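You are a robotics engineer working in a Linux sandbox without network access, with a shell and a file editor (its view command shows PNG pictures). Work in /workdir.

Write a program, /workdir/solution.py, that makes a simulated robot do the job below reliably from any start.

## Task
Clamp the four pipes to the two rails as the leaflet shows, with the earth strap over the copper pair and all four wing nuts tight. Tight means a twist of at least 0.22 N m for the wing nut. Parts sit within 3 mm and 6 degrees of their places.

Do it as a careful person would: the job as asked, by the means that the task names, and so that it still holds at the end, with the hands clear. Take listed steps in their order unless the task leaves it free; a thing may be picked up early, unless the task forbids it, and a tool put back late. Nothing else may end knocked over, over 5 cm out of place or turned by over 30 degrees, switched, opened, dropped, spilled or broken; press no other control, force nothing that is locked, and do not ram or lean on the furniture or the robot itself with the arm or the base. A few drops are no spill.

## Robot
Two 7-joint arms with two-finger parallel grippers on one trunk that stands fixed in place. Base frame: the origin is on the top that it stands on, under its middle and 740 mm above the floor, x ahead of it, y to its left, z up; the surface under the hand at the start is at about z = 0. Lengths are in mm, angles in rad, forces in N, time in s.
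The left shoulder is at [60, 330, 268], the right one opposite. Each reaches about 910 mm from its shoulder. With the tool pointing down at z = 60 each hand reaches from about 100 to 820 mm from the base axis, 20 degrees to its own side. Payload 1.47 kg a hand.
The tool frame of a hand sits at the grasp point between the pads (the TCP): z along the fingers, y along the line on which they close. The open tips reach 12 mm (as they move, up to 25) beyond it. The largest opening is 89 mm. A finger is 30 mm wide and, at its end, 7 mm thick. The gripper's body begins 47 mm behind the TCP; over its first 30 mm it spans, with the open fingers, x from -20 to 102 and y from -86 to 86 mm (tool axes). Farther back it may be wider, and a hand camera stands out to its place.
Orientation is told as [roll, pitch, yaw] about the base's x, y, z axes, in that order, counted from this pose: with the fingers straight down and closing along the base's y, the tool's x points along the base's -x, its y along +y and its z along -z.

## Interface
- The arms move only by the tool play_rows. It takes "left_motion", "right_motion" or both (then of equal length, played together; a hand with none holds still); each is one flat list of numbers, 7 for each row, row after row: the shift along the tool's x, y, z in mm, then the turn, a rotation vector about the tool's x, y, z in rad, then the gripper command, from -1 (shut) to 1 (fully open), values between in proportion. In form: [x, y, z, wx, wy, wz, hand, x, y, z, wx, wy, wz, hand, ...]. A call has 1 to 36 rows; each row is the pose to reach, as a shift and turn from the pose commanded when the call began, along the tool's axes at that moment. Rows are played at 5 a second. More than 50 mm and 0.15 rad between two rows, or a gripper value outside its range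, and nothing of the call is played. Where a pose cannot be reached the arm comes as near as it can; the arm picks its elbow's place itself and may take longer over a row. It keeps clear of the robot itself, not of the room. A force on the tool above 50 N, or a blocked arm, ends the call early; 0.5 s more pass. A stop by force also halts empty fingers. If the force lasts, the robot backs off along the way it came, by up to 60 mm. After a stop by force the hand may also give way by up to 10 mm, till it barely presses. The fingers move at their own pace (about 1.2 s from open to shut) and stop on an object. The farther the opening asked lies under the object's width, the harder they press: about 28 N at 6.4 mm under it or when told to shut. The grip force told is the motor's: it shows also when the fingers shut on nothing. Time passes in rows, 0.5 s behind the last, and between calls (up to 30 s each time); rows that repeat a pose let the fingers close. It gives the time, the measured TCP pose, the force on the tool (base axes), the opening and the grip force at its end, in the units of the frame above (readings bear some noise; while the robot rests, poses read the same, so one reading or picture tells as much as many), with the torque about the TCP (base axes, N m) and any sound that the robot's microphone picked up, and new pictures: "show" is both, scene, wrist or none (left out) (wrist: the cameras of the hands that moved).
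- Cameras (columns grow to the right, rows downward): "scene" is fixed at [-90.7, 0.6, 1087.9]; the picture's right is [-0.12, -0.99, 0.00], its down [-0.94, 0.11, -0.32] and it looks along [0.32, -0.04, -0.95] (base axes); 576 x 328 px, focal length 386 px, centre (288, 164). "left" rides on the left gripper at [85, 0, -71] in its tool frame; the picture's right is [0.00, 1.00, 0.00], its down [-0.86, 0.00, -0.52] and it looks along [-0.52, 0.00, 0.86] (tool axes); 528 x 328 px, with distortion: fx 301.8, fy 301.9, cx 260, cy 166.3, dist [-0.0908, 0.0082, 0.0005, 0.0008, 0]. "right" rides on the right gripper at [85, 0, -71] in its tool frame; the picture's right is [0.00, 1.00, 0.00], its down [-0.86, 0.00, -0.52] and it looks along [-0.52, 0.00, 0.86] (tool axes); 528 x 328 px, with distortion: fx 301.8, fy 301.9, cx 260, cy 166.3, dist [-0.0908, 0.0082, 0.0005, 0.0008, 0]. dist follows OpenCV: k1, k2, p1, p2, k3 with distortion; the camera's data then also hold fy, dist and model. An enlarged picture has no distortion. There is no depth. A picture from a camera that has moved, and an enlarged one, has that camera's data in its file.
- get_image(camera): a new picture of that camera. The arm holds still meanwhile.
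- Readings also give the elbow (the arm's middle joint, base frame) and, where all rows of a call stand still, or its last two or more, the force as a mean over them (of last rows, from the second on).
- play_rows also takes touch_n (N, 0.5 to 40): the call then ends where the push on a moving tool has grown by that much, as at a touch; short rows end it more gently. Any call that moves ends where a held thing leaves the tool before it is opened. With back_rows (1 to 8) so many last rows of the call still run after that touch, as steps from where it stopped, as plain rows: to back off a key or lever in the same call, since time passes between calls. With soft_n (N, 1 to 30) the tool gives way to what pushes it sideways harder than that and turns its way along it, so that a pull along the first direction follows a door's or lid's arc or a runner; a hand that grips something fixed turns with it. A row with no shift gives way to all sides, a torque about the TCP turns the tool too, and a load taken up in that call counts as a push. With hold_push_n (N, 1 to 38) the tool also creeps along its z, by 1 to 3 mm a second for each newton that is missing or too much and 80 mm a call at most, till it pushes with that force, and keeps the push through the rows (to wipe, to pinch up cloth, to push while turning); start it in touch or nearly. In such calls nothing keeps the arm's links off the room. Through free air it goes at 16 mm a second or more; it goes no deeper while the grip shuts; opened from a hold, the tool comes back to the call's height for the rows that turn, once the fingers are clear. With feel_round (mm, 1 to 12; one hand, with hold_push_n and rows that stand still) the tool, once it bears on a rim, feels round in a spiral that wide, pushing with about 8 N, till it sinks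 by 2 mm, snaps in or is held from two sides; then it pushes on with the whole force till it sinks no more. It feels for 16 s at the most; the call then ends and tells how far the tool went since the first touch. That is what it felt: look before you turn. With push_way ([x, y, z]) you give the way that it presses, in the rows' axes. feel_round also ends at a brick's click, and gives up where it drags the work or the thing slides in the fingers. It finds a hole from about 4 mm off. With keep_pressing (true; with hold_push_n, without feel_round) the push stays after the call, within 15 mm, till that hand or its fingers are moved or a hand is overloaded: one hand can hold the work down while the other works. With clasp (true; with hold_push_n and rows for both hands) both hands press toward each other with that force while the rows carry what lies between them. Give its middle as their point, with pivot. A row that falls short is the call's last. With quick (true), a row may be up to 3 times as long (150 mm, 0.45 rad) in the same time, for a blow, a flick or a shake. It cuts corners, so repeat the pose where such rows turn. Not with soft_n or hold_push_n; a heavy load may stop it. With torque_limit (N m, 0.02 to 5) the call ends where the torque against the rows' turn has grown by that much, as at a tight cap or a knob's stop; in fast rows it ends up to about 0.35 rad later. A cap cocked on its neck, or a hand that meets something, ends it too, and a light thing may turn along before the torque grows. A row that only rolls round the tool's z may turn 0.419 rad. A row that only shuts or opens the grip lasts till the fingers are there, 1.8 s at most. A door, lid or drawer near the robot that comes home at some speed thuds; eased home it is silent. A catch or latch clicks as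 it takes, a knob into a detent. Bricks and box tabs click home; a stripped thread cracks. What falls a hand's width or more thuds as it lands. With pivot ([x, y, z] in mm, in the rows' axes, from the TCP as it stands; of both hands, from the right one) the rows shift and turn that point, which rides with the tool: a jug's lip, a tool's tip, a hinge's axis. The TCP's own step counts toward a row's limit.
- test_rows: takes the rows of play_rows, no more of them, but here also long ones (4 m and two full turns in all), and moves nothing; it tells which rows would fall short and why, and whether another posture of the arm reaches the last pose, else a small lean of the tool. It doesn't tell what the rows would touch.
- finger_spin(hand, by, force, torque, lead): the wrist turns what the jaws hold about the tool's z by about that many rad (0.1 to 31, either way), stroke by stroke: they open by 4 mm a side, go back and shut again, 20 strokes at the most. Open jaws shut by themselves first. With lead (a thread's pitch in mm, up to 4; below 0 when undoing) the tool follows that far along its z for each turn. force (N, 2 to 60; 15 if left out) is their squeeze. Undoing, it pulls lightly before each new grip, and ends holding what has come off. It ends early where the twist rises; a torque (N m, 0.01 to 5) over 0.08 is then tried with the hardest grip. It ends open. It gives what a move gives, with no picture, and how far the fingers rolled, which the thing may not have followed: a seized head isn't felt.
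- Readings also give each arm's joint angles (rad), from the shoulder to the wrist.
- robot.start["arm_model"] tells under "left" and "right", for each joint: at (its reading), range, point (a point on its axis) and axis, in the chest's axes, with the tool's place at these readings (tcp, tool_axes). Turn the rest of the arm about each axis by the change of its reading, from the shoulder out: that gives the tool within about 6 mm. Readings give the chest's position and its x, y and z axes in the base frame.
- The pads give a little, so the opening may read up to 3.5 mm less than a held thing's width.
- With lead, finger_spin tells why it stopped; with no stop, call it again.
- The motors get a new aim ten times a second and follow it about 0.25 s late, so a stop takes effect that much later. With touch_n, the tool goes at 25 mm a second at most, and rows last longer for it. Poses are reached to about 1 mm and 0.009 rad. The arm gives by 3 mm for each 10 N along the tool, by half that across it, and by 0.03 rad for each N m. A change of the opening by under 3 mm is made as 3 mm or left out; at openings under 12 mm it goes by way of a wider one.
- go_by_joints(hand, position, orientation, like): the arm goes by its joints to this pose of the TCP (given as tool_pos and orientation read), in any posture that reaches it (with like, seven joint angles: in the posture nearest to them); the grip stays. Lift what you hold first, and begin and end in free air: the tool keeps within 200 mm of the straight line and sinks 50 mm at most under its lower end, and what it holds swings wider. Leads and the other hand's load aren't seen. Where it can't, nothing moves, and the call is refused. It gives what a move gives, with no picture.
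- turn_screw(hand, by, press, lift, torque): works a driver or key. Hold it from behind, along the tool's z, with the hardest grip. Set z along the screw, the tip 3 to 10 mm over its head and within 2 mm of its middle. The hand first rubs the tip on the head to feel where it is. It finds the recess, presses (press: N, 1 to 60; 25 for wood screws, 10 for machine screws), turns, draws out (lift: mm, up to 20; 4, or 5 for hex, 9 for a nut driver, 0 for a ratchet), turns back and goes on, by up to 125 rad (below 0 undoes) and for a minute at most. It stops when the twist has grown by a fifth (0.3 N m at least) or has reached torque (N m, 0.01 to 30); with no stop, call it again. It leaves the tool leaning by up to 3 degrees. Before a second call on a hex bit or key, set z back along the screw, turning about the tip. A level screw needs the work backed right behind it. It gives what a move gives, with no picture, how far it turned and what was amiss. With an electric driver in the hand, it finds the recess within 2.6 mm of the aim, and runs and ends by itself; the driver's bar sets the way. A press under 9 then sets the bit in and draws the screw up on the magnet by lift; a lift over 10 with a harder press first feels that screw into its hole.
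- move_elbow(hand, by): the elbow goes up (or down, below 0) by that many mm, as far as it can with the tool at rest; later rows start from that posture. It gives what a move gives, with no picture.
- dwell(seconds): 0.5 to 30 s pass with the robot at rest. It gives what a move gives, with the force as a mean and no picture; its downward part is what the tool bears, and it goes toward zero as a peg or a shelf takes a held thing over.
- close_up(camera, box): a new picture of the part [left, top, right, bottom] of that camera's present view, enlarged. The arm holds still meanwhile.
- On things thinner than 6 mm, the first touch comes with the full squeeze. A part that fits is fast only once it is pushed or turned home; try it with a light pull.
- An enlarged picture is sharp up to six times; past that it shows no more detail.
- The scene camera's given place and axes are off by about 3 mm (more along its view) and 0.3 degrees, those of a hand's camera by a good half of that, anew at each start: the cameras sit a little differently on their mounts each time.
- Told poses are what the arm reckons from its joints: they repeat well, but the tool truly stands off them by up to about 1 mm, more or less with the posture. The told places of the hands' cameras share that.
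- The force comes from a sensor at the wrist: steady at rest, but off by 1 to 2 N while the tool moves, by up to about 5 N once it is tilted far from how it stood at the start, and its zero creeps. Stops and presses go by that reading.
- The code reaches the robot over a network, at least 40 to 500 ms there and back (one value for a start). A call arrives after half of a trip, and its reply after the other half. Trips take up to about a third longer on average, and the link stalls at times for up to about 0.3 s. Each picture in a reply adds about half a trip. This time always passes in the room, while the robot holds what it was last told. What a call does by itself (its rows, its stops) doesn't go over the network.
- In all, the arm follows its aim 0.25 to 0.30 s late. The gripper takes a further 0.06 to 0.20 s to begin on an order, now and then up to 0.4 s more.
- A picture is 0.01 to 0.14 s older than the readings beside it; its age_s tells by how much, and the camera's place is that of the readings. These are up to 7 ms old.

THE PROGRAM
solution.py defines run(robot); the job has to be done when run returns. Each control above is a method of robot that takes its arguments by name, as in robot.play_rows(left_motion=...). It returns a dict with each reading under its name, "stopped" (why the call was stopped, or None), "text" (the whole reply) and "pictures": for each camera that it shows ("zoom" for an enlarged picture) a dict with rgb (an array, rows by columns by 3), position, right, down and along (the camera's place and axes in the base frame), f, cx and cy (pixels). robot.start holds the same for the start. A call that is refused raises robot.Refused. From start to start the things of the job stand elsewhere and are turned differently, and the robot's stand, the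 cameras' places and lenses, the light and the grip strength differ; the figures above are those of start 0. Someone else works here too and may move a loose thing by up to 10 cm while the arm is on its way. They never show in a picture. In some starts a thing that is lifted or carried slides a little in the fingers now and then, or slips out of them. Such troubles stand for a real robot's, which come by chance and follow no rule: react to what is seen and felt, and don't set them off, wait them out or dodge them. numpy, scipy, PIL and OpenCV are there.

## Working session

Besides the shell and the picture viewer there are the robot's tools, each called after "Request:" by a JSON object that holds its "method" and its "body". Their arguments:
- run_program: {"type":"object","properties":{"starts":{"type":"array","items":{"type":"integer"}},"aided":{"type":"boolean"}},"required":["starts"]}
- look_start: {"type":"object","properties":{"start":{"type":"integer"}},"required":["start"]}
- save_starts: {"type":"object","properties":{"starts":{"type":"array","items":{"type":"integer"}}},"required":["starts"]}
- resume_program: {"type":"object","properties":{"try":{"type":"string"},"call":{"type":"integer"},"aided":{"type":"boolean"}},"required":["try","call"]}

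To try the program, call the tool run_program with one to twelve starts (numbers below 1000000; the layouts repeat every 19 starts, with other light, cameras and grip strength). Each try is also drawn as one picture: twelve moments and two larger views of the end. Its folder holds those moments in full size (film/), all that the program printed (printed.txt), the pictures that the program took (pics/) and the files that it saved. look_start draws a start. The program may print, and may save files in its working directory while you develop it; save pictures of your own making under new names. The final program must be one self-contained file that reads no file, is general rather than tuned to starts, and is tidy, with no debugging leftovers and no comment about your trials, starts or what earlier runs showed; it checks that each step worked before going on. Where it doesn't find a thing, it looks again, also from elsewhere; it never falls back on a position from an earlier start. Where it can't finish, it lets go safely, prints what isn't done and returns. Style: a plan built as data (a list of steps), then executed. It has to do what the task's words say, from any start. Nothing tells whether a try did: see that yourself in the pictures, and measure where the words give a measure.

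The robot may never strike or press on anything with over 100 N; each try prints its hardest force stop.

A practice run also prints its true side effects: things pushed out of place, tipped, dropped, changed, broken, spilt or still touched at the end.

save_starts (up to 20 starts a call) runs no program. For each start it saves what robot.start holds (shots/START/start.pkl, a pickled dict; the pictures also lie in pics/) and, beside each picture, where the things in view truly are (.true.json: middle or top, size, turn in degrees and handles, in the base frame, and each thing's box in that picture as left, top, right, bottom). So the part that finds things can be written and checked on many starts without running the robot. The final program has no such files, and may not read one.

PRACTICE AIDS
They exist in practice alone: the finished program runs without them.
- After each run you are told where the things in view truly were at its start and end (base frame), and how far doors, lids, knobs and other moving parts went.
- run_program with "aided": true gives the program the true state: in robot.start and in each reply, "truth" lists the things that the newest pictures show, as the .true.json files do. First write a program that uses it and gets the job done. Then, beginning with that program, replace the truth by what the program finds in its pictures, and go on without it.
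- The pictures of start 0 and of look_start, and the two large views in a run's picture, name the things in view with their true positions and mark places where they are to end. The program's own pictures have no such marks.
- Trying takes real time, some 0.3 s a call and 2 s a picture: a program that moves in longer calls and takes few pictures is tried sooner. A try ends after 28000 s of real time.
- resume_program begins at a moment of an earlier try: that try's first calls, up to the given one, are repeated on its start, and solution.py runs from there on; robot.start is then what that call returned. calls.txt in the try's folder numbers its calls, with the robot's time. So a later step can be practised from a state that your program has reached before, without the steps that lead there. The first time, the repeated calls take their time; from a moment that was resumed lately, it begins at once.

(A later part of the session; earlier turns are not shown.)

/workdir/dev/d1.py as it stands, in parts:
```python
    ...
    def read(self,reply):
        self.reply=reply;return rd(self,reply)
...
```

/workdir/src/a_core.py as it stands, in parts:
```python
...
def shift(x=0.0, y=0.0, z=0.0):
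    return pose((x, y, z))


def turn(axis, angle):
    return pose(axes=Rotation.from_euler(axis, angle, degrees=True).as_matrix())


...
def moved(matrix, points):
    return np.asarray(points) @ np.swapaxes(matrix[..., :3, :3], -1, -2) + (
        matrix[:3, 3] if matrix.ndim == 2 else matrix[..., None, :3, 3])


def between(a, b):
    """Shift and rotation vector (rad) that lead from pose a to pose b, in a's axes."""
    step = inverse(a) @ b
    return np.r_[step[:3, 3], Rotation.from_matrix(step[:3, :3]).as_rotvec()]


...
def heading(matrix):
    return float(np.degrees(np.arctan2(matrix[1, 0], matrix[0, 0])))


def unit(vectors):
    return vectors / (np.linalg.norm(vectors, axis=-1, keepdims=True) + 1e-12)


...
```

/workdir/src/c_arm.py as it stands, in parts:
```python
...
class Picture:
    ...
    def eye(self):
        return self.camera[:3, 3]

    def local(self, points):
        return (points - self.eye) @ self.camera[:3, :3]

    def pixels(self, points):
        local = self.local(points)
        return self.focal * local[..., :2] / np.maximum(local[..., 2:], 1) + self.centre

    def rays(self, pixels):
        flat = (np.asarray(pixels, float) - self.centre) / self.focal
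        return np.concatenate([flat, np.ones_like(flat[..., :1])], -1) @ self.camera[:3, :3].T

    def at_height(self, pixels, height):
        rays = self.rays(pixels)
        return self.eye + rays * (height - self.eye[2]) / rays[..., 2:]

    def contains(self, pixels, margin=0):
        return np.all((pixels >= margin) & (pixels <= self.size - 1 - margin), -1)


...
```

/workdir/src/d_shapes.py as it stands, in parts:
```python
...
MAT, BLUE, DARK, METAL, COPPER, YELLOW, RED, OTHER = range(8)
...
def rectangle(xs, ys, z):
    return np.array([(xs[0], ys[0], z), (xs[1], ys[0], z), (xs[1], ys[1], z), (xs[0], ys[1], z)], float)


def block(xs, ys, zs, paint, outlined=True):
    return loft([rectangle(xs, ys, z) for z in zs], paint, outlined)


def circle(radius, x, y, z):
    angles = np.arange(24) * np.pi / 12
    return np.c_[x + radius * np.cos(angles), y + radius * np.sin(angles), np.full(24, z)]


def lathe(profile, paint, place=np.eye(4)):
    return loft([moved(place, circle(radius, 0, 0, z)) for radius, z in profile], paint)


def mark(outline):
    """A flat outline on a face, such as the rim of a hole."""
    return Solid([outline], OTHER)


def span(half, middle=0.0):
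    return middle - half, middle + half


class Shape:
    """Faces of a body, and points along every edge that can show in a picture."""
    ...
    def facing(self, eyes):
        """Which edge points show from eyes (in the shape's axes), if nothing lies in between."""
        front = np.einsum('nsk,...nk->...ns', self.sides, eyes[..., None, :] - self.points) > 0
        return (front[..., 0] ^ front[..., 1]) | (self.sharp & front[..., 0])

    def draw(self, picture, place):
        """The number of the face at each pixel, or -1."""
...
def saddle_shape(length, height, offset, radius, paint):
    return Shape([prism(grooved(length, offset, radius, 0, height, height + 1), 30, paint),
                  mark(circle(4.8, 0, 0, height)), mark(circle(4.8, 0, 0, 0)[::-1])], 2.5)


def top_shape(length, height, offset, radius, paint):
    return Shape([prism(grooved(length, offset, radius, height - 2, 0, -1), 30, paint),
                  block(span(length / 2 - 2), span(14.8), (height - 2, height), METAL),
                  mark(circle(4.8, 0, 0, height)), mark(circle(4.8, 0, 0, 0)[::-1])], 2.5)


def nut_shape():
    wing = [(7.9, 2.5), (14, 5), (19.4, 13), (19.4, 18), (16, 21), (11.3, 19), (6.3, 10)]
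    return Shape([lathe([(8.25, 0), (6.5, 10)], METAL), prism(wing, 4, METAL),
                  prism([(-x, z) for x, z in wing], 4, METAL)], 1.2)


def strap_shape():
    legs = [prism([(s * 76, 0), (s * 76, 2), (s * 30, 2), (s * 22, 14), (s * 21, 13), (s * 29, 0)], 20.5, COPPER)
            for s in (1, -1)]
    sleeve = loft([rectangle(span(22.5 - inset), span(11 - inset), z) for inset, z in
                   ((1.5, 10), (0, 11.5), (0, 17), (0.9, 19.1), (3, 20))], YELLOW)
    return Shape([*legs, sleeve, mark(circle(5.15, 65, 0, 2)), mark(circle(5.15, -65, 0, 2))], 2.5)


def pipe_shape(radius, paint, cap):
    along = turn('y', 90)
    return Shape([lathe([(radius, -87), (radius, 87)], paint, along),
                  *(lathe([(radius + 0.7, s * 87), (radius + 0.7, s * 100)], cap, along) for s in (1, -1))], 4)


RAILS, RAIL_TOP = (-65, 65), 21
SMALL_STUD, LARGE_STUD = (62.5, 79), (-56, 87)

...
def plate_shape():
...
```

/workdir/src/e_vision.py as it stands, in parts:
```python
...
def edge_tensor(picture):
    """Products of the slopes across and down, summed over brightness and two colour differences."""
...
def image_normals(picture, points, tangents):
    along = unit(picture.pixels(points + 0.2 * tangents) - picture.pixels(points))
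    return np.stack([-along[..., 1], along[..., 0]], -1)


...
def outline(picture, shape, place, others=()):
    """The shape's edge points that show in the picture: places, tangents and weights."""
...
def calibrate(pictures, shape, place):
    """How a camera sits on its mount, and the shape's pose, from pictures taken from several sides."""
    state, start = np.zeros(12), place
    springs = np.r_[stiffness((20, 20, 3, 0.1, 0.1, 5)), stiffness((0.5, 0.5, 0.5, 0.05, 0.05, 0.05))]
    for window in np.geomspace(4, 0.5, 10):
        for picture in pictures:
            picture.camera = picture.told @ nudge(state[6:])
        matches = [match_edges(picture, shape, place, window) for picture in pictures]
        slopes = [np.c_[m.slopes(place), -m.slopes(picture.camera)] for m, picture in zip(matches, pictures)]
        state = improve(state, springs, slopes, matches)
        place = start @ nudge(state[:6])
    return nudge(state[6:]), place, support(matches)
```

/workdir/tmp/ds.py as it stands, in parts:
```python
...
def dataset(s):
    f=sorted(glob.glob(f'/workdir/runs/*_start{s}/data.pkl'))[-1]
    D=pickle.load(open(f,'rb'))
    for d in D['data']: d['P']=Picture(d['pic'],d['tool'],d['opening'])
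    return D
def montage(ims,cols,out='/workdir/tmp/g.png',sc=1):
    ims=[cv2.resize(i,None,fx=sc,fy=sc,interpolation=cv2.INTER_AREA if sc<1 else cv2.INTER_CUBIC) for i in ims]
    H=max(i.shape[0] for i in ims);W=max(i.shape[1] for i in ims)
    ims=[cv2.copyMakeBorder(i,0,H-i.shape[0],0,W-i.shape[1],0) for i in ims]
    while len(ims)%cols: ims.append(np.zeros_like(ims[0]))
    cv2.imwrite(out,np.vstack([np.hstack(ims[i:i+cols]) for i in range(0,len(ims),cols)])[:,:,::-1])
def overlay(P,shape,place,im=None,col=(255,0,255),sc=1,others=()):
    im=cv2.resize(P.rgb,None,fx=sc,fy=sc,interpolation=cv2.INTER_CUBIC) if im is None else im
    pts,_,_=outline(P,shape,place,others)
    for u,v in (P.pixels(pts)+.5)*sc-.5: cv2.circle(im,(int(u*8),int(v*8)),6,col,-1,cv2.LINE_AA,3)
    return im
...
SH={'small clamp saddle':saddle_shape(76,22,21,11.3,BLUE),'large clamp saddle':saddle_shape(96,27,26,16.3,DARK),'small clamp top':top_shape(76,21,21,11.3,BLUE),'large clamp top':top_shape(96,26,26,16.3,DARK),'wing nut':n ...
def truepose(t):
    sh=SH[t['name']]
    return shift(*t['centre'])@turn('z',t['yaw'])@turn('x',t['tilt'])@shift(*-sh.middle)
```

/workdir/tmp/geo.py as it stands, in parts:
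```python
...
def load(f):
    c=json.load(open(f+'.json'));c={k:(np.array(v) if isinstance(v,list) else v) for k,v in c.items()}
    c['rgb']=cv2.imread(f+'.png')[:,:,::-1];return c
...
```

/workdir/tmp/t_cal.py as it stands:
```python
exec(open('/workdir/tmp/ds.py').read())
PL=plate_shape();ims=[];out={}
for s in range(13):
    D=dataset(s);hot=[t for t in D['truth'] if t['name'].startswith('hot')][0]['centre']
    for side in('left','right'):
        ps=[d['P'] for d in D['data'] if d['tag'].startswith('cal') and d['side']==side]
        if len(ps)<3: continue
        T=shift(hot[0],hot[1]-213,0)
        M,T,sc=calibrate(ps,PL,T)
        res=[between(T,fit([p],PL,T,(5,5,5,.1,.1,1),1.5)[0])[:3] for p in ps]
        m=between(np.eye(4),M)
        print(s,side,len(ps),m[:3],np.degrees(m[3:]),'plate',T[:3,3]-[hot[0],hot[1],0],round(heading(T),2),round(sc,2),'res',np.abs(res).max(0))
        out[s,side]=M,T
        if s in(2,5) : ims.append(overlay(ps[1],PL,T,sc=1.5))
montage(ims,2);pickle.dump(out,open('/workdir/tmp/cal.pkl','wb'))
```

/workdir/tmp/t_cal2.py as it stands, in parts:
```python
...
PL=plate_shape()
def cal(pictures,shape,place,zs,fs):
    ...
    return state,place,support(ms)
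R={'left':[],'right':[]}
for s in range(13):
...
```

```bash
cd /workdir && sed -i 's/RAILS, RAIL_TOP = (-65, 65), 21/RAILS, RAIL_TOP = (-65, 65), 24/; s/SMALL_STUD, LARGE_STUD = (62.5, 79), (-56, 87)/SMALL_STUD, LARGE_STUD = (62.5, 82), (-56, 90)/' src/d_shapes.py && cat > tmp/t_cal3.py <<'E'
exec(open('/workdir/tmp/t_cal2.py').read().split("R={'left'")[0])
def sub(solids): return Shape([block((0,1),(0,1),(-9,-8),OTHER,False)]+solids,2)
F={'plate':sub([mark(rectangle(span(95),span(150),3))])}
for x in (-80.85,-49.15,49.15,80.85): F[f'lip{x}']=sub([mark(rectangle(span(4.65,x),span(130),RAIL_TOP))])
for x in RAILS:
    for y,t in (SMALL_STUD,LARGE_STUD): F[f'stud{x},{y}']=Shape([lathe([(4,RAIL_TOP),(4,t)],METAL,shift(x,y))],1.5)
for y in span(140): F[f'screw{y}']=sub([mark(circle(4,0,y,4))])
A={k:[] for k in F};R={'left':[],'right':[]}
for s in range(13):
    D=dataset(s);hot=[t for t in D['truth'] if t['name'].startswith('hot')][0]['centre']
    for side in('left','right'):
        T=shift(hot[0],hot[1]-213,0)
        ps=[d['P'] for d in D['data'] if d['side']==side and (d['tag'].startswith('cal') or (d['tag'].startswith('surv') and len(outline(d['P'],PL,T)[0])>300))]
        st,T,sc=cal(ps,PL,T,5,.01)
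        R[side].append(np.r_[st[6:9],np.degrees(st[9:12]),st[12]*100,T[:3,3]-[hot[0],hot[1],0],sc])
        for k,sh in F.items():
            T2,sc=fit(ps,sh,T,(5,5,5,.001,.001,.001),2,others=[(PL,T)]);A[k].append(np.r_[between(T,T2)[:3],sc])
for k,v in R.items(): print(k,np.mean(v,0),np.std(v,0))
for k,v in A.items(): print(k,np.median(v,0),np.std(v,0))
E
python3 tmp/t_cal3.py
```

```text
left [   0.01   -0.29   -1.22   -0.05   -0.08   -0.05    0.19    0.41 -212.82    0.57    0.92] [1.15 0.72 1.01 0.1  0.14 0.2  0.39 0.4  0.65 0.97 0.02]
right [  -0.19   -0.48   -1.2     0.01    0.07    0.01   -0.03    0.47 -212.76   -0.61    0.92] [0.85 1.03 0.99 0.08 0.15 0.21 0.44 0.65 0.63 1.33 0.02]
plate [-0.14  0.02  0.13  0.86] [0.17 0.04 0.19 0.06]
lip-80.85 [ 0.05 -0.    0.24  1.  ] [0.08 0.14 0.47 0.02]
lip-49.15 [0.06 0.04 0.03 0.99] [0.12 0.44 1.21 0.03]
lip49.15 [-0.03  0.02  0.2   1.  ] [0.15 0.16 0.5  0.05]
lip80.85 [-0.08  0.06 -0.05  0.9 ] [0.22 0.16 0.68 0.06]
stud-65,62.5 [-0.02 -0.32 -1.85  0.75] [0.22 0.28 0.95 0.07]
stud-65,-56 [-0.04  0.1  -1.33  0.75] [0.19 0.19 0.87 0.06]
stud65,62.5 [ 0.05 -0.31 -1.5   0.72] [0.23 0.41 1.49 0.09]
stud65,-56 [ 0.15  0.03 -0.7   0.73] [0.28 0.23 1.14 0.07]
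screw-140.0 [ 0.12 -0.05  0.37  1.  ] [0.1  0.24 0.43 0.01]
screw140.0 [-0.07 -0.03  0.58  1.  ] [0.13 0.29 0.53 0.01]
```

```bash
cd /workdir
sed -i 's/SMALL_STUD, LARGE_STUD = (62.5, 82), (-56, 90)/SMALL_STUD, LARGE_STUD = (62.2, 80.3), (-56, 88.7)/' src/d_shapes.py
sed -i 's/stiffness((20, 20, 3, 0.1, 0.1, 5)), stiffness((0.5, 0.5, 0.5, 0.05, 0.05, 0.05))/stiffness((20, 20, 0.1, 0.02, 0.02, 5)), stiffness((0.3, 0.3, 0.3, 0.04, 0.04, 0.04))/' src/e_vision.py
python3 tmp/t_cal.py | tail -4
cat > tmp/t_col.py <<'E'
exec(open('/workdir/tmp/ds.py').read())
CAL=pickle.load(open('/workdir/tmp/cal.pkl','rb'));PL=plate_shape()
SH['hot copper pipe']=pipe_shape(11,COPPER,RED);SH['cold copper pipe']=pipe_shape(11,COPPER,BLUE);SH['waste pipe']=pipe_shape(16,OTHER,METAL)
st={}
for s in range(13):
    D=dataset(s)
    for side in ('left','right'):
        ps=[d['P'] for d in D['data'] if d['side']==side and d['tag'].startswith('surv')]
        f=[];
        for p in ps:
            l=np.log(cv2.GaussianBlur(p.rgb.astype(np.float32),(0,0),1)+6);p.f=np.dstack([l[...,0]-l[...,1],l[...,2]-l[...,1],l[...,1]])
            m=(p.f[...,0]<-.1)&(p.f[...,1]<0.03)&(p.f[...,0]>-.7);f.append(p.f[m][::20])
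        f=np.concatenate(f);mat=np.median(f,0)
        if s<7: print(s,side,mat,np.quantile(f-mat,[.02,.98],axis=0).T.ravel())
        for p in ps:
            m=(np.abs(p.f[...,:2]-mat[:2])<[.12,.08]).all(2)
            if m.mean()<.1: continue
            lum=np.median(p.f[...,2][m])
            for t in D['truth']+[dict(name='plate')]:
                if t['name']=='plate': sh,T=PL,CAL[s,'left'][1]
                elif t['name'] not in SH: continue
                else: sh=SH[t['name']];T=truepose(t) if 'pipe' not in t['name'] else shift(*t['centre'])
                if not p.contains(p.pixels(T[:3,3]),20) or p.pixels(T[:3,3])[1]>300: continue
                c=sh.draw(p,T);pa=np.where(c>=0,sh.paints[c],-1)
                for k in set(sh.paints):
                    e=cv2.erode((pa==k).astype(np.uint8),np.ones((5,5)))>0
                    if e.any(): st.setdefault((t['name'],int(k)),[]).append((p.f[e]-[mat[0],mat[1],lum])[::3])
for k,v in sorted(st.items()):
    v=np.concatenate(v);print(k,np.quantile(v,[.03,.5,.97],axis=0).T.ravel())
E
python3 tmp/t_col.py
```

```text
11 left 4 [-1.35 -0.15 -0.79] [ 0.04 -0.17 -0.03] plate [  -0.21 -211.79   -0.07] 0.04 0.88 res [0.06 0.22 0.32]
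11 right 4 [-0.05 -0.69 -0.32] [ 0.03 -0.01  0.01] plate [  -0.13 -213.54   -0.06] -0.14 0.91 res [0.09 0.32 0.24]
12 left 4 [-0.17  0.37  1.12] [-0.04  0.04  0.03] plate [   1.25 -212.81    0.09] -0.1 0.94 res [0.18 0.32 0.62]
12 right 4 [ 0.   -0.82 -0.77] [ 0.09 -0.01 -0.01] plate [   1.36 -212.18   -0.09] 0.07 0.94 res [0.1  0.46 0.88]
0 left [-0.2  -0.13  4.65] [-0.04  0.07 -0.04  0.02 -0.53  0.4 ]
0 right [-0.21 -0.11  4.63] [-0.05  0.11 -0.03  0.13 -0.56  0.38]
1 left [-0.2  -0.07  4.52] [-0.04  0.06 -0.04  0.04 -0.57  0.32]
1 right [-0.21 -0.06  4.71] [-0.03  0.06 -0.02  0.04 -0.45  0.26]
2 left [-0.21 -0.08  5.01] [-0.05  0.08 -0.05  0.06 -0.75  0.21]
2 right [-0.21 -0.06  4.94] [-0.03  0.07 -0.04  0.04 -0.47  0.19]
3 left [-0.27 -0.05  4.96] [-0.05  0.14 -0.05  0.06 -0.78  0.19]
3 right [-0.21 -0.09  4.87] [-0.04  0.07 -0.05  0.05 -0.68  0.15]
4 left [-0.23 -0.03  4.62] [-0.05  0.06 -0.03  0.03 -0.61  0.31]
4 right [-0.22 -0.04  4.67] [-0.06  0.06 -0.02  0.03 -0.55  0.36]
5 left [-0.2  -0.11  4.62] [-0.05  0.08 -0.06  0.04 -0.61  0.3 ]
5 right [-0.18 -0.12  4.66] [-0.04  0.07 -0.03  0.06 -0.53  0.33]
6 left [-0.19 -0.11  4.48] [-0.04  0.05 -0.03  0.02 -0.54  0.29]
6 right [-0.18 -0.11  4.67] [-0.04  0.05 -0.03  0.03 -0.65  0.25]
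('cold copper pipe', 1) [-0.36 -0.25  0.27  0.39  0.7   0.77 -0.52 -0.09  0.17]
('cold copper pipe', 4) [ 0.64  0.76  0.85 -0.42 -0.28 -0.23 -0.8  -0.37  0.11]
('earth strap', 4) [ 0.24  0.7   0.82 -0.35 -0.26 -0.05 -0.67 -0.12  0.7 ]
('earth strap', 5) [-0.15  0.23  0.28 -1.24 -0.96 -0.65  0.21  0.59  0.75]
('hot copper pipe', 4) [ 0.62  0.76  0.87 -0.4  -0.3  -0.24 -0.76 -0.36  0.08]
('hot copper pipe', 6) [ 0.82  1.19  1.32 -0.07  0.04  0.07 -0.81 -0.44 -0.11]
('large clamp saddle', 2) [ 0.06  0.15  0.19  0.05  0.11  0.16 -1.19 -0.63 -0.18]
('large clamp top', 2) [ 0.    0.06  0.13  0.04  0.1   0.14 -1.19 -0.91  0.02]
('large clamp top', 3) [0.1  0.14 0.23 0.06 0.11 0.14 0.1  0.6  0.81]
('plate', 3) [ 0.09  0.13  0.17  0.05  0.08  0.12 -0.25  0.38  0.7 ]
('plate', 7) [ 0.09  0.12  0.15  0.07  0.14  0.17 -0.63 -0.12  0.32]
('small clamp saddle', 1) [-0.41 -0.23 -0.03  0.48  0.67  0.78 -0.69 -0.21  0.11]
('small clamp top', 1) [-0.41 -0.2   0.09  0.2   0.58  0.7  -0.95 -0.49  0.26]
('small clamp top', 3) [ 0.1   0.16  0.23  0.06  0.1   0.17 -0.15  0.6   0.93]
('waste pipe', 3) [0.14 0.18 0.22 0.05 0.08 0.14 0.3  0.73 0.97]
('waste pipe', 7) [ 0.1   0.13  0.17  0.09  0.13  0.16 -0.19  0.27  0.52]
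('wing nut', 3) [ 0.05  0.14  0.22  0.06  0.1   0.15 -0.23  0.52  0.84]
```

```bash
cd /workdir && python3 - <<'E'
s=open('src/d_shapes.py').read()
s+='''def rack_shape():
    return Shape([block(span(75), span(118.5), (0, 6), COPPER)], 4)


def leaflet_shape():
    """A folded card; its origin is the middle of the front edge, and x points into it."""
    front = np.array([(0, 210, 0), (0, -210, 0), (LEAFLET_LEAN, -210, 265), (LEAFLET_LEAN, 210, 265)])
    steps = [block((LEAFLET_LEAN * z / 265, 195), span(210), (z, z + 10), OTHER, False) for z in range(0, 265, 10)]
    return Shape([mark(front), block((0, 1), span(1), (-2, -1), OTHER, False)], 8), Shape([*steps, mark(front)], 100)


@dataclass(eq=False)
class Kind:
    """A kind of loose part: how it looks, how it can lie, and across what it can be gripped."""
    name: str
    shape: Shape
    patch: tuple
    rests: tuple
    anchor: tuple = None

    def resting(self, index):
        """The pose in which it lies on z = 0 with its middle over the origin."""
        tilted = turn(*self.rests[index]) @ shift(*-self.shape.middle)
        return shift(z=-moved(tilted, self.shape.corners)[:, 2].min()) @ tilted


BLOCK_RESTS = ('x', 0), ('x', 90), ('x', 180), ('y', 90)
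SMALL_SADDLE = Kind('small saddle', saddle_shape(76, 22, 21, 11.3, BLUE), (BLUE, 500, 4500), BLOCK_RESTS)
LARGE_SADDLE = Kind('large saddle', saddle_shape(96, 27, 26, 16.3, DARK), (DARK, 600, 6500), BLOCK_RESTS)
SMALL_TOP = Kind('small top', top_shape(76, 21, 21, 11.3, BLUE), (METAL, 1200, 3600), BLOCK_RESTS)
LARGE_TOP = Kind('large top', top_shape(96, 26, 26, 16.3, DARK), (METAL, 1600, 4600), BLOCK_RESTS)
HOT_PIPE = Kind('hot pipe', pipe_shape(11, COPPER, RED), (RED, 120, 1200), (('x', 0),), (93, 0, 5))
COLD_PIPE = Kind('cold pipe', pipe_shape(11, COPPER, BLUE), (BLUE, 120, 1200), (('x', 0),), (93, 0, 5))
WASTE_PIPE = Kind('waste pipe', pipe_shape(16, OTHER, METAL), (METAL, 3500, 9500), (('x', 0),))
STRAP = Kind('earth strap', strap_shape(), (YELLOW, 150, 1800), (('x', 0), ('x', 90), ('x', 180)))
NUT = Kind('wing nut', nut_shape(), (METAL, 40, 900), (('x', 100), ('x', 112), ('x', 0)))
PLATE, RACK = plate_shape(), rack_shape()
LEAFLET_FRONT, LEAFLET = leaflet_shape()


'''
s=s.replace("SMALL_STUD, LARGE_STUD =","LEAFLET_LEAN = 125\nSMALL_STUD, LARGE_STUD =")
open('src/d_shapes.py','w').write(s)
E
cat > src/f_find.py <<'E'
def colours(picture):
    """The paint that each pixel shows, and its brightness beside that of the mat around it."""
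    if not hasattr(picture, 'paints'):
        red, green, blue = np.moveaxis(np.log(cv2.GaussianBlur(picture.rgb.astype(np.float32), (0, 0), 1) + 6), 2, 0)
        warm, cool = red - green, blue - green
        greenness = -0.6 * warm - 0.4 * cool
        likely = (greenness > 0.11) & (greenness < 0.3) & (np.abs(cool + 0.08) < 0.15)
        usual = np.median(greenness[likely]) if likely.mean() > 0.1 else 0.17
        mat = (greenness > usual - 0.075) & (warm < -0.08)
        near = cv2.GaussianBlur(cv2.resize(np.dstack([green * (mat & likely), mat & likely]).astype(np.float32),
                                           None, fx=0.125, fy=0.125, interpolation=cv2.INTER_AREA), (0, 0), 5)
        overall = np.median(green[likely] if likely.any() else green)
        picture.brightness = green - cv2.resize((near[..., 0] + 0.01 * overall) / (near[..., 1] + 0.01), picture.size)
        picture.paints = np.select(
            [(cool > 0.22) & (warm < -0.08), (warm > 0.65) & (cool > -0.24), (cool < -0.6) & (warm < 0.15),
             (warm > 0.15) & (cool < -0.22), mat & (picture.brightness < 0.55), picture.brightness < -0.15],
            [BLUE, RED, YELLOW, COPPER, MAT, DARK], METAL).astype(np.uint8)
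    return picture.paints


def grown(mask, pixels):
    size = 2 * int(round(abs(pixels))) + 1
    change = cv2.dilate if pixels > 0 else cv2.erode
    return change(mask.astype(np.uint8), cv2.getStructuringElement(cv2.MORPH_ELLIPSE, (size, size))) > 0


def edge_distances(picture):
    """For eight directions, the distance from each pixel to the nearest edge that faces that way."""
    if not hasattr(picture, 'distances'):
        xx, xy, yy = np.moveaxis(edge_tensor(picture), 2, 0)
        angle, size = 0.5 * np.arctan2(2 * xy, xx - yy), np.minimum(np.sqrt(xx + yy) / picture.grain, 300) * 100
        edges = cv2.Canny((size * np.cos(angle)).astype(np.int16), (size * np.sin(angle)).astype(np.int16),
                          250, 450, L2gradient=True) > 0
        picture.distances = np.array([
            cv2.distanceTransform((~(edges & (np.abs(np.sin(angle - i * np.pi / 8)) < 0.36))).astype(np.uint8),
                                  cv2.DIST_L2, 3) for i in range(8)])
    return picture.distances


def search(picture, shape, places, radius, count=2):
    """Slide the poses over the table by up to radius; the few that lie best on the picture's edges."""
    places, maps = np.array(places), edge_distances(picture)
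    shown = shape.facing(moved(np.linalg.inv(places), picture.eye[None])[:, 0]) * shape.weights
    total = np.cumsum(shown, 1)
    picks = np.array([np.searchsorted(row, (np.arange(70) + 0.5) / 70 * row[-1]) for row in total])
    points = moved(places, shape.points[picks])
    normals = image_normals(picture, points, shape.tangents[picks] @ places[:, :3, :3].transpose(0, 2, 1))
    sectors = np.round(np.arctan2(normals[..., 1], normals[..., 0]) * 8 / np.pi).astype(int) % 8
    middles = moved(places, shape.middle[None])[:, 0]
    scale = picture.focal / picture.local(middles)[:, 2].mean()
    step = max(1.0, shape.radius / 30, 1 / scale)
    offsets = np.array([(x, y, 0) for x, y in product(np.arange(-radius, radius + 0.01, step), repeat=2)])
    slides = picture.pixels(middles[:, None] + offsets) - picture.pixels(middles)[:, None]
    pixels = np.clip(picture.pixels(points)[:, None] + slides[:, :, None] + 0.5, 0, picture.size - 1).astype(np.int32)
    scores = np.maximum(0, 1 - maps[sectors[:, None], pixels[..., 1], pixels[..., 0]] / (2.2 * step * scale)).mean(2)
    best = []
    for _ in range(count):
        i, j = np.unravel_index(scores.argmax(), scores.shape)
        best.append(shift(*offsets[j]) @ places[i])
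        scores[np.einsum('nij,ij->n', places[:, :3, :3], places[i, :3, :3]) > 2.9] = -1
    return best


def likeness(picture, shape, place, others=()):
    """How well the colours inside and around the shape's outline agree with it, from 0 to 1."""
    paints, faces = colours(picture), shape.draw(picture, place)
    scale = picture.focal / picture.local(moved(place, shape.middle))[2]
    known = np.zeros(faces.shape, bool)
    for other, where in ((picture.fingers, picture.tool), *others):
        known |= other.draw(picture, where) >= 0
    inside = grown(faces >= 0, -max(1, 0.7 * scale)) & (picture.fingers.draw(picture, picture.tool) < 0)
    around = grown(faces >= 0, 2 + 4 * scale) & ~grown(faces >= 0, 2 + scale) & ~known
    if not inside.any():
        return 0.0
    credit = np.eye(8)
    credit[METAL, [DARK, MAT]], credit[DARK, [METAL, MAT]], credit[BLUE, DARK] = (0.5, 0.3), (0.4, 0.3), 0.3
    credit[OTHER, [DARK, METAL]], credit[YELLOW, MAT] = 1, 1
    spill = np.isin(paints[around], shape.paints).sum() / (around.sum() + 20)
    return float(credit[shape.paints[faces[inside]], paints[inside]].mean() * (1 - spill))


@dataclass(eq=False)
class Sighting:
    kind: Kind
    place: np.ndarray
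    quality: float

    @property
    def middle(self):
        return moved(self.place, self.kind.shape.middle)


def sight(picture, kind, spot, radius, rests, others=()):
    """The best match of a kind whose anchor lies near the spot, which is a point on the ground."""
    anchor = kind.shape.middle if kind.anchor is None else kind.anchor
    found = []
    for index in rests:
        rest = kind.resting(index)
        rest = shift(*-moved(rest, anchor)[:2]) @ rest
        yaws = np.arange(0, 360, np.clip(200 / kind.shape.radius, 2, 8))
        if kind.anchor is None and kind.rests[index][1] % 180 == 0:
            yaws = yaws[yaws < 180]
        for start in search(picture, kind.shape, [shift(*spot) @ turn('z', yaw) @ rest for yaw in yaws], radius):
            place, borne = fit([picture], kind.shape, start, (5, 5, 0.3, 0.3, 0.3, 5), 2.0, others=others)
            found.append(Sighting(kind, place, borne * likeness(picture, kind.shape, place, others)))
    return max(found, key=lambda sighting: sighting.quality)


def patches(picture, paint, others):
    """Pixel and area (mm2) of each patch of that paint which lies free and isn't one of the other things."""
    paints = colours(picture)
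    known = np.zeros(paints.shape, bool)
    for shape, place in others:
        known |= shape.draw(picture, place) >= 0
    mask = grown(grown((paints == paint) & ~grown(known, 1), -1), 1)
    count, labels, boxes, middles = cv2.connectedComponentsWithStats(mask.astype(np.uint8))
    for i in range(1, count):
        ray = picture.rays(middles[i])
        if ray[2] > -0.3 or boxes[i, 4] < 12:
            continue
        size = (12 - picture.eye[2]) / ray[2] / picture.focal
        around = grown(labels == i, 12 / size) & ~grown(labels == i, 4 / size)
        if ((paints == MAT) | known)[around].mean() > 0.3:
            yield middles[i], boxes[i, 4] * size ** 2 / -ray[2]


class TopView:
    """What the pictures show of the table, as seen from straight above."""
    CELL, CORNER, CELLS = 4, np.array([-120, -1100]), (225, 550)

    def __init__(self):
        self.shares, self.brightness = np.zeros((*self.CELLS, 8), np.float32), np.zeros(self.CELLS, np.float32)
        self.bare = np.zeros(self.CELLS, bool)

    def add(self, picture):
        rows, columns = np.indices(self.CELLS)
        points = np.dstack([rows * self.CELL + self.CORNER[0], columns * self.CELL + self.CORNER[1], 0 * rows])
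        pixels = np.round(picture.pixels(points)).astype(int)
        seen = picture.contains(pixels) & (picture.local(points)[..., 2] > 0)
        u, v = pixels[seen].T
        weight = unit(picture.eye - points[seen])[:, 2] ** 12
        self.shares[rows[seen], columns[seen], colours(picture)[v, u]] += weight
        self.brightness[seen] += weight * picture.brightness[v, u]
        self.bare[seen] |= colours(picture)[v, u] == MAT

    def match(self, pattern, yaws):
        """The pose at which a pattern scores most; its entries are (layer, xs, ys, weight) of rectangles."""
        total = self.shares.sum(2) + 1e-6
        layers = {'mat': self.bare, 'wood': self.shares[..., COPPER] / total, 'bright': self.brightness / total,
                  'grey': (self.shares[..., DARK] + self.shares[..., METAL]) / total}
        best = -np.inf, None
        for yaw in yaws:
            kernels = {name: np.zeros((121, 121), np.float32) for name, *_ in pattern}
            for name, xs, ys, weight in pattern:
                corners = moved(turn('z', yaw), rectangle(xs, ys, 0))[:, 1::-1] / self.CELL + 60
                patch = cv2.fillPoly(np.zeros((121, 121), np.float32), [np.round(corners).astype(np.int32)], 1)
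                kernels[name] += patch * weight / patch.sum()
            score = sum(cv2.filter2D(layers[name].astype(np.float32), -1, kernel, borderType=cv2.BORDER_CONSTANT)
                        for name, kernel in kernels.items())
            cell = np.array(np.unravel_index(score.argmax(), score.shape))
            if score.max() > best[0]:
                best = score.max(), shift(*(cell * self.CELL + self.CORNER)) @ turn('z', yaw)
        return best[1]


def surround(half_x, half_y, weight):
    return [('mat', xs, ys, weight / 4) for xs, ys in (
        ((half_x + 4, half_x + 20), span(half_y)), ((-half_x - 20, -half_x - 4), span(half_y)),
        (span(half_x), (half_y + 4, half_y + 20)), (span(half_x), (-half_y - 20, -half_y - 4)))]


PLATE_PATTERN = [('grey', span(92), span(146), 1), ('mat', span(92), span(146), -1), *surround(95, 150, 1),
                 ('bright', span(35), span(130), -1), *(('bright', span(16, x), span(125), 0.5) for x in RAILS)]
RACK_PATTERN = [('wood', span(73), span(116), 1.5), ('mat', span(73), span(116), -1), *surround(75, 118, 1)]
LEAFLET_PATTERN = [('mat', (4, 50), span(205), -1), ('bright', (4, 50), span(205), 1), ('grey', (4, 50), span(205), 0.5),
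                   ('mat', (-25, -4), span(205), 1), ('mat', (0, 30), (216, 236), 0.4), ('mat', (0, 30), (-236, -216), 0.4)]


def find_fixture(pictures, shape, guess):
    """Refine the rough pose of a big thing that stands on the table."""
    pictures = sorted(pictures, key=lambda picture: -outline(picture, shape, guess)[2].sum())[:4]
    starts = search(pictures[0], shape, [guess @ turn('z', yaw) for yaw in np.arange(-6, 6.1, 1.5)], 20, 1)
    return max((fit(pictures, shape, start, (20, 20, 0.1, 0.01, 0.01, 10), 8) for start in (guess, *starts)),
               key=lambda result: result[1])


E
cat > tmp/t_fix.py <<'E'
exec(open('/workdir/tmp/ds.py').read())
import time
ims=[];FX={}
for s in range(13):
    D=dataset(s);ps=[d['P'] for d in D['data'] if d['tag'].startswith('surv')]
    hot=[t for t in D['truth'] if t['name'].startswith('hot')][0]['centre']
    t0=time.time();V=TopView()
    for p in ps: V.add(p)
    g=[V.match(PLATE_PATTERN,range(-90,90,5)),V.match(RACK_PATTERN,range(-90,90,5)),V.match(LEAFLET_PATTERN,range(-45,45,3))]
    t1=time.time()
    pl=[find_fixture(ps,PLATE,g[0]@turn('z',a)) for a in (0,180)];rk=find_fixture(ps,RACK,g[1]);lf=find_fixture(ps,LEAFLET_FRONT,g[2])
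    tl=[t for t in D['truth'] if t['name']=='leaflet']
    f=lambda r:(*(r[0][:2,3]-hot[:2]).round(1).tolist(),round(heading(r[0]),1),round(float(r[1]),2))
    print(s,f((g[0],0)),f(pl[0]),round(pl[1][1],2),'rack',f((g[1],0)),f(rk),'leaf',g[2][:2,3],moved(lf[0],[96.5,0,0])[:2],round(heading(lf[0]),1),round(lf[1],2),[(t['centre'][:2],t['yaw']+90) for t in tl][:1],round(t1-t0,1),round(time.time()-t1,1))
    FX[s]=pl[0][0],rk[0],lf[0]
    if s in (1,6):
        pal=np.array([(0,120,0),(0,0,255),(0,0,0),(220,220,220),(200,100,0),(255,255,0),(255,0,0),(0,0,0)],np.uint8)
        im=pal[V.shares.argmax(2)];im[V.bare]=pal[0];im[V.shares.sum(2)==0]=(80,0,80);ims.append(im[::-1,::-1])
        p=max(ps,key=lambda p:len(outline(p,LEAFLET_FRONT,lf[0])[0]));ims.append(overlay(p,LEAFLET_FRONT,lf[0]));ims.append(pal[colours(p)])
montage(ims,3);pickle.dump(FX,open('/workdir/tmp/fx.pkl','wb'))
E
python3 tmp/t_fix.py
```

```text
0 (0.0, -215.0, 0.0, 0.0) (0.6, -213.6, 0.6, 0.79) 0.79 rack (0.0, 85.0, 0.0, 0.0) (-0.9, 86.9, 0.0, 0.73) leaf [536. -12.] [632.07   5.73] 10.2 0.76 [] 1.4 0.5
1 (0.0, -215.0, 0.0, 0.0) (-1.7, -213.9, 0.1, 0.97) 0.95 rack (4.0, 89.0, 0.0, 0.0) (2.3, 87.8, 0.1, 0.65) leaf [540. 204.] [634.94 211.79] 10.3 0.66 [([633.0, 221.0], 10.0)] 1.3 0.5
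2 (4.0, -211.0, 0.0, 0.0) (1.0, -212.5, 0.2, 0.96) 0.95 rack (304.0, -947.0, -5.0, 0.0) (307.7, -940.9, -0.0, 0.21) leaf [512. 228.] [608.18 248.57] 12.1 0.72 [] 1.3 0.5
3 (0.0, -211.0, 0.0, 0.0) (-0.5, -212.4, -0.3, 0.89) 0.88 rack (168.0, -943.0, -5.0, 0.0) (156.5, -942.7, -4.4, 0.1) leaf [540. -24.] [645.7  -16.45] 8.2 0.8 [] 1.4 0.6
4 (4.0, -211.0, 0.0, 0.0) (1.9, -211.9, 0.0, 0.96) 0.95 rack (0.0, 89.0, 0.0, 0.0) (-1.3, 88.3, 0.1, 0.56) leaf [548. 184.] [646.43 188.19] 4.3 0.85 [([643.0, 188.0], 4.0)] 1.4 0.5
5 (0.0, -215.0, 0.0, 0.0) (-1.3, -213.6, 0.2, 0.73) 0.73 rack (0.0, 85.0, 0.0, 0.0) (0.5, 85.2, -0.8, 0.41) leaf [524. 132.] [622.18 137.84] 2.9 0.83 [] 1.4 0.6
6 (2.0, -213.0, 0.0, 0.0) (1.3, -212.9, 0.6, 0.83) 0.82 rack (2.0, 87.0, 0.0, 0.0) (0.8, 86.4, -0.2, 0.68) leaf [ 456. -252.] [ 553.65 -247.58] 4.1 0.76 [] 1.3 0.5
7 (0.0, -215.0, 0.0, 0.0) (-0.3, -215.0, 0.1, 0.92) 0.91 rack (0.0, 85.0, 0.0, 0.0) (-0.1, 86.5, -0.2, 0.64) leaf [528.  -8.] [625.26   2.54] 5.8 0.83 [] 1.4 0.6
8 (0.0, -211.0, 0.0, 0.0) (0.8, -211.6, 0.0, 0.92) 0.91 rack (-4.0, 89.0, 0.0, 0.0) (-3.7, 86.6, -0.0, 0.64) leaf [544. -92.] [642.05 -95.43] 0.2 0.87 [([641.0, -96.0], 0.0)] 1.4 0.5
9 (0.0, -211.0, 0.0, 0.0) (-0.8, -211.3, 0.0, 0.92) 0.9 rack (0.0, 85.0, 0.0, 0.0) (-0.9, 87.7, -0.1, 0.55) leaf [516. 104.] [614.15 102.96] -0.7 0.87 [([614.0, 103.0], -1.0)] 1.3 0.5
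10 (0.0, -213.0, 0.0, 0.0) (0.5, -213.8, 0.0, 0.9) 0.87 rack (0.0, 87.0, 0.0, 0.0) (0.2, 87.3, -0.0, 0.67) leaf [552. -48.] [650.34 -43.5 ] 4.4 0.73 [([648.0, -43.0], 5.0)] 1.3 0.5
11 (0.0, -211.0, 0.0, 0.0) (-3.1, -211.7, 0.2, 0.93) 0.92 rack (0.0, 89.0, 0.0, 0.0) (2.0, 88.2, 0.1, 0.66) leaf [544. 232.] [640.11 220.85] -4.6 0.7 [] 1.3 0.5
12 (4.0, -215.0, 0.0, 0.0) (1.8, -213.8, -0.0, 0.97) 0.95 rack (0.0, 85.0, 0.0, 0.0) (1.5, 85.9, 0.0, 0.65) leaf [516. -12.] [612.86 -19.86] -2.0 0.9 [([608.0, -18.0], -2.0)] 1.3 0.5
```

View /workdir/tmp/g.png

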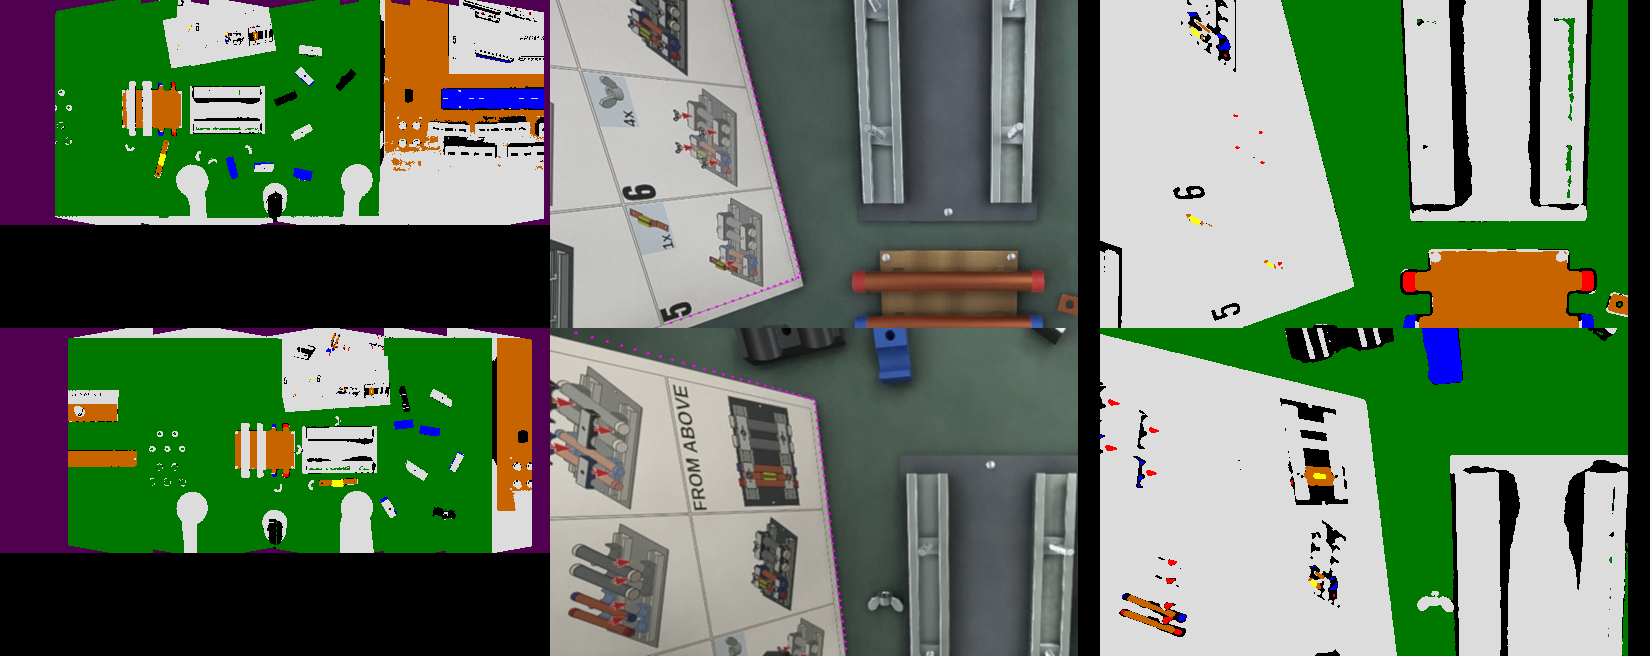

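```bash
cd /workdir && python3 - <<'E'
s=open('src/f_find.py').read()
s=s.replace("('mat', span(73), span(116), -1), *surround(75, 118, 1)]","('mat', span(73), span(116), -2), *surround(75, 118, 3)]")
s+='''def spot_parts(picture, kinds, others, every_rest=False):
    """Sightings of these kinds, at most one for each patch of colour."""
    found = []
    for paint in (YELLOW, RED, METAL, BLUE, DARK, COPPER):
        tried = [kind for kind in kinds if paint == kind.patch[0] or (every_rest and paint in kind.shape.paints)]
        for pixel, area in patches(picture, paint, others) if tried else ():
            if any(s.kind.shape.draw(picture, s.place)[int(pixel[1]), int(pixel[0])] >= 0
                   for s in found if s.quality > SURE):
                continue
            options = []
            for kind in tried:
                usual = paint == kind.patch[0] and kind.patch[1] < area < kind.patch[2]
                if usual or (every_rest and kind.patch[1] / 3 < area < kind.patch[2] * 1.5):
                    spot = picture.at_height(pixel, 0.7 * kind.shape.high[2] + 4 * (kind is WASTE_PIPE))
                    rests = range(len(kind.rests)) if every_rest else (0,)
                    options.append(sight(picture, kind, (*spot[:2], kind.ground), 14, rests, others))
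            found += sorted(options, key=lambda sighting: -sighting.quality)[:1]
    return found


'''
s=s.replace("@dataclass(eq=False)\nclass Sighting:","SURE, DOUBTFUL = 0.55, 0.3\n\n\n@dataclass(eq=False)\nclass Sighting:")
open('src/f_find.py','w').write(s)
s=open('src/d_shapes.py').read()
s=s.replace("    anchor: tuple = None\n","    anchor: tuple = None\n    ground: float = 0.0\n")
s=s.replace("(('x', 0),), (93, 0, 5))","(('x', 0),), (93, 0, 5), 5.3)").replace("(METAL, 3500, 9500), (('x', 0),))","(METAL, 3500, 9500), (('x', 0),), None, 5.3)")
s=s.replace("LEAFLET_LEAN = 125","LEAFLET_LEAN = 140")
open('src/d_shapes.py','w').write(s)
E
sed -i "s/^    print(s,f((g\[0\],0)).*/    print(s,f(pl[0]),'rack',f(rk),'leaf',moved(lf[0],[96.5,0,0])[:2],round(heading(lf[0]),1),round(lf[1],2),[(t['centre'][:2],t['yaw']+90) for t in tl][:1])/" tmp/t_fix.py; python3 tmp/t_fix.py
cat > tmp/t_det.py <<'E'
exec(open('/workdir/tmp/ds.py').read())
import time
FX=pickle.load(open('/workdir/tmp/fx.pkl','rb'))
KINDS=[SMALL_SADDLE,LARGE_SADDLE,SMALL_TOP,LARGE_TOP,HOT_PIPE,COLD_PIPE,WASTE_PIPE,STRAP,NUT];N=[2,2,2,2,1,1,2,1,4]
for s in map(int,sys.argv[1:]):
    D=dataset(s);ps=[d['P'] for d in D['data'] if d['tag'].startswith('surv')];t0=time.time()
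    al=[]
    for p in ps: al+=spot_parts(p,KINDS,[(PLATE,FX[s][0]),(LEAFLET,FX[s][2])])
    al.sort(key=lambda x:-x.quality);keep=[]
    for x in al:
        if all(np.linalg.norm(x.middle-k.middle)>18 for k in keep): keep.append(x)
    out=[]
    for K,n in zip(KINDS,N):
        l=[x for x in keep if x.kind is K];o=[]
        for i,x in enumerate(l[:n+1]):
            c=[t for t in D['truth'] if t['name'].split()[0]==K.name.split()[0] and t['name'].split()[-1]==K.name.split()[-1] and np.linalg.norm(x.middle-t['centre'])<7]
            o.append(('|' if i==n else '')+f'{x.quality:.2f}'+('' if c or i==n else f'?{x.middle[:2].round().astype(int).tolist()}'))
        out.append(' '.join(o)+('MISSING' if len(l)<n else ''))
    print(s,round(time.time()-t0),'s;','; '.join(out))
E
(python3 tmp/t_det.py 0 1 2 3 4 5 6 > tmp/o1 & python3 tmp/t_det.py 7 8 9 10 11 12 > tmp/o2; wait; cat tmp/o1 tmp/o2)
```

```text
0 (0.6, -213.6, 0.6, 0.79) rack (-0.9, 86.9, 0.0, 0.73) leaf [631.94   5.81] 10.2 0.87 []
1 (-1.7, -213.9, 0.1, 0.97) rack (2.3, 87.8, 0.1, 0.65) leaf [640.99 213.92] 10.8 0.78 [([633.0, 221.0], 10.0)]
2 (1.0, -212.5, 0.2, 0.96) rack (0.3, 88.4, 0.1, 0.73) leaf [615.04 247.63] 11.8 0.81 []
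3 (-0.5, -212.4, -0.3, 0.89) rack (0.0, 89.2, 0.0, 0.73) leaf [636.18  -7.2 ] 8.1 0.76 []
4 (1.9, -211.9, 0.0, 0.96) rack (-1.3, 88.3, 0.1, 0.56) leaf [646.33 188.8 ] 4.4 0.9 [([643.0, 188.0], 4.0)]
5 (-1.3, -213.6, 0.2, 0.73) rack (0.5, 85.2, -0.8, 0.41) leaf [622.24 138.3 ] 2.9 0.82 []
6 (1.3, -212.9, 0.6, 0.83) rack (0.8, 86.4, -0.2, 0.68) leaf [ 553.68 -247.01] 4.1 0.86 []
7 (-0.3, -215.0, 0.1, 0.92) rack (-0.1, 86.5, -0.2, 0.64) leaf [625.16   2.7 ] 5.8 0.88 []
8 (0.8, -211.6, 0.0, 0.92) rack (-3.7, 86.6, -0.0, 0.64) leaf [642.05 -95.49] 0.2 0.91 [([641.0, -96.0], 0.0)]
9 (-0.8, -211.3, 0.0, 0.92) rack (-0.9, 87.7, -0.1, 0.55) leaf [614.17 103.92] -0.7 0.84 [([614.0, 103.0], -1.0)]
10 (0.5, -213.8, 0.0, 0.9) rack (0.2, 87.3, -0.0, 0.67) leaf [650.44 -42.95] 4.3 0.71 [([648.0, -43.0], 5.0)]
11 (-3.1, -211.7, 0.2, 0.93) rack (2.0, 88.2, 0.1, 0.66) leaf [640.64 227.68] -4.6 0.78 []
12 (1.8, -213.8, -0.0, 0.97) rack (1.5, 85.9, 0.0, 0.65) leaf [612.75 -19.61] -2.0 0.94 [([608.0, -18.0], -2.0)]
0 14 s; 0.99 0.87; 0.83 0.65 |0.15; 0.89 0.87 |0.17; 0.86 0.84; 0.38; 0.41 |0.02; 0.97 0.97 |0.33; 0.90; 0.97 0.94 0.89 0.75 |0.60
1 11 s; 0.89 0.89; 0.95 0.84 |0.21; 0.92 0.85 |0.43; 0.82 0.81 |0.51; 0.40; 0.41 |0.23; 0.98 0.98 |0.18; 0.83; 0.97 0.92?[346, 881] 0.90 0.87 |0.81
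2 10 s; 0.90 0.88; 0.95 0.86 |0.19; 0.95 0.85 |0.19; 0.89 0.84 |0.57; 0.50; 0.52; 0.86 0.84 |0.51; 0.88; 0.96 0.92 0.91 0.88?[212, 14] |0.55
3 11 s; 0.92 0.84; 0.95 0.93 |0.25; 0.91 0.85 |0.24; 0.89 0.82; 0.80; 0.87; 0.84 0.29?[-88, 450] |0.18; 0.84; 1.00 0.89 0.88?[472, -128] 0.81 |0.55
4 10 s; 0.85 0.84 |0.08; 0.98 0.90 |0.20; 0.84 0.80 |0.24; 0.82 0.82 |0.15; 0.39; 0.42 |0.20; 0.98 0.97 |0.14; 0.80; 0.94 0.90 0.88 0.88 |0.57
5 10 s; 0.96 0.91; 0.83 0.59 |0.22; 0.90 0.89 |0.27; 0.85 0.83; 0.37; 0.44 |0.10; 0.96 0.95 |0.15; 0.81; 0.90 0.88 0.86 0.66 |0.33
6 9 s; 0.97 0.89; 0.73 0.67 |0.28; 0.96 0.86 |0.18; 0.81 0.80 |0.26; 0.39; 0.39; 0.98 0.98 |0.45; 0.84; 0.97 0.91 0.90?[291, -98] 0.88 |0.59
7 16 s; 0.87 0.84; 0.83 0.72 |0.20; 0.92 0.85 |0.22; 0.91 0.74; 0.37; 0.45 |0.01; 0.98 0.98 |0.17; 0.88; 1.00?[194, 185] 0.94 0.87 0.43?[245, 468] |0.35
8 12 s; 0.91 0.83; 0.81 0.72 |0.28; 0.84 0.83 |0.21; 0.87 0.85 |0.09; 0.30; 0.41?[114, -180] |0.37; 0.95 0.94 |0.20; 0.86; 0.86 0.84 0.83 0.74 |0.47
9 15 s; 0.90 0.89; 0.93 0.85 |0.43; 0.91 0.83 |0.25; 0.90 0.81 |0.08; 0.39; 0.43?[117, 45] |0.39; 0.99 0.98 |0.13; 0.81; 0.95 0.95 0.93 0.72 |0.58
10 13 s; 0.89 0.88; 0.90 0.89 |0.41; 0.90 0.81 |0.31; 0.83 0.82 |0.23; 0.33; 0.31 |0.22; 0.95 0.74 |0.16; 0.87; 0.93 0.86 0.78 0.76 |0.54
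11 10 s; 0.91 0.89; 0.80 0.79 |0.21; 0.86 0.80; 0.91 0.83; 0.43; 0.42; 0.95 0.89 |0.12; 0.87; 0.96 0.89 0.82 0.75 |0.61
12 10 s; 0.97 0.85 |0.41; 0.93 0.88 |0.27; 0.91 0.85 |0.18; 0.84 0.79; 0.43; 0.68?[292, -265] |0.52; 0.89 0.76 |0.36; 0.87; 0.94 0.94 0.92 0.80 |0.41
```

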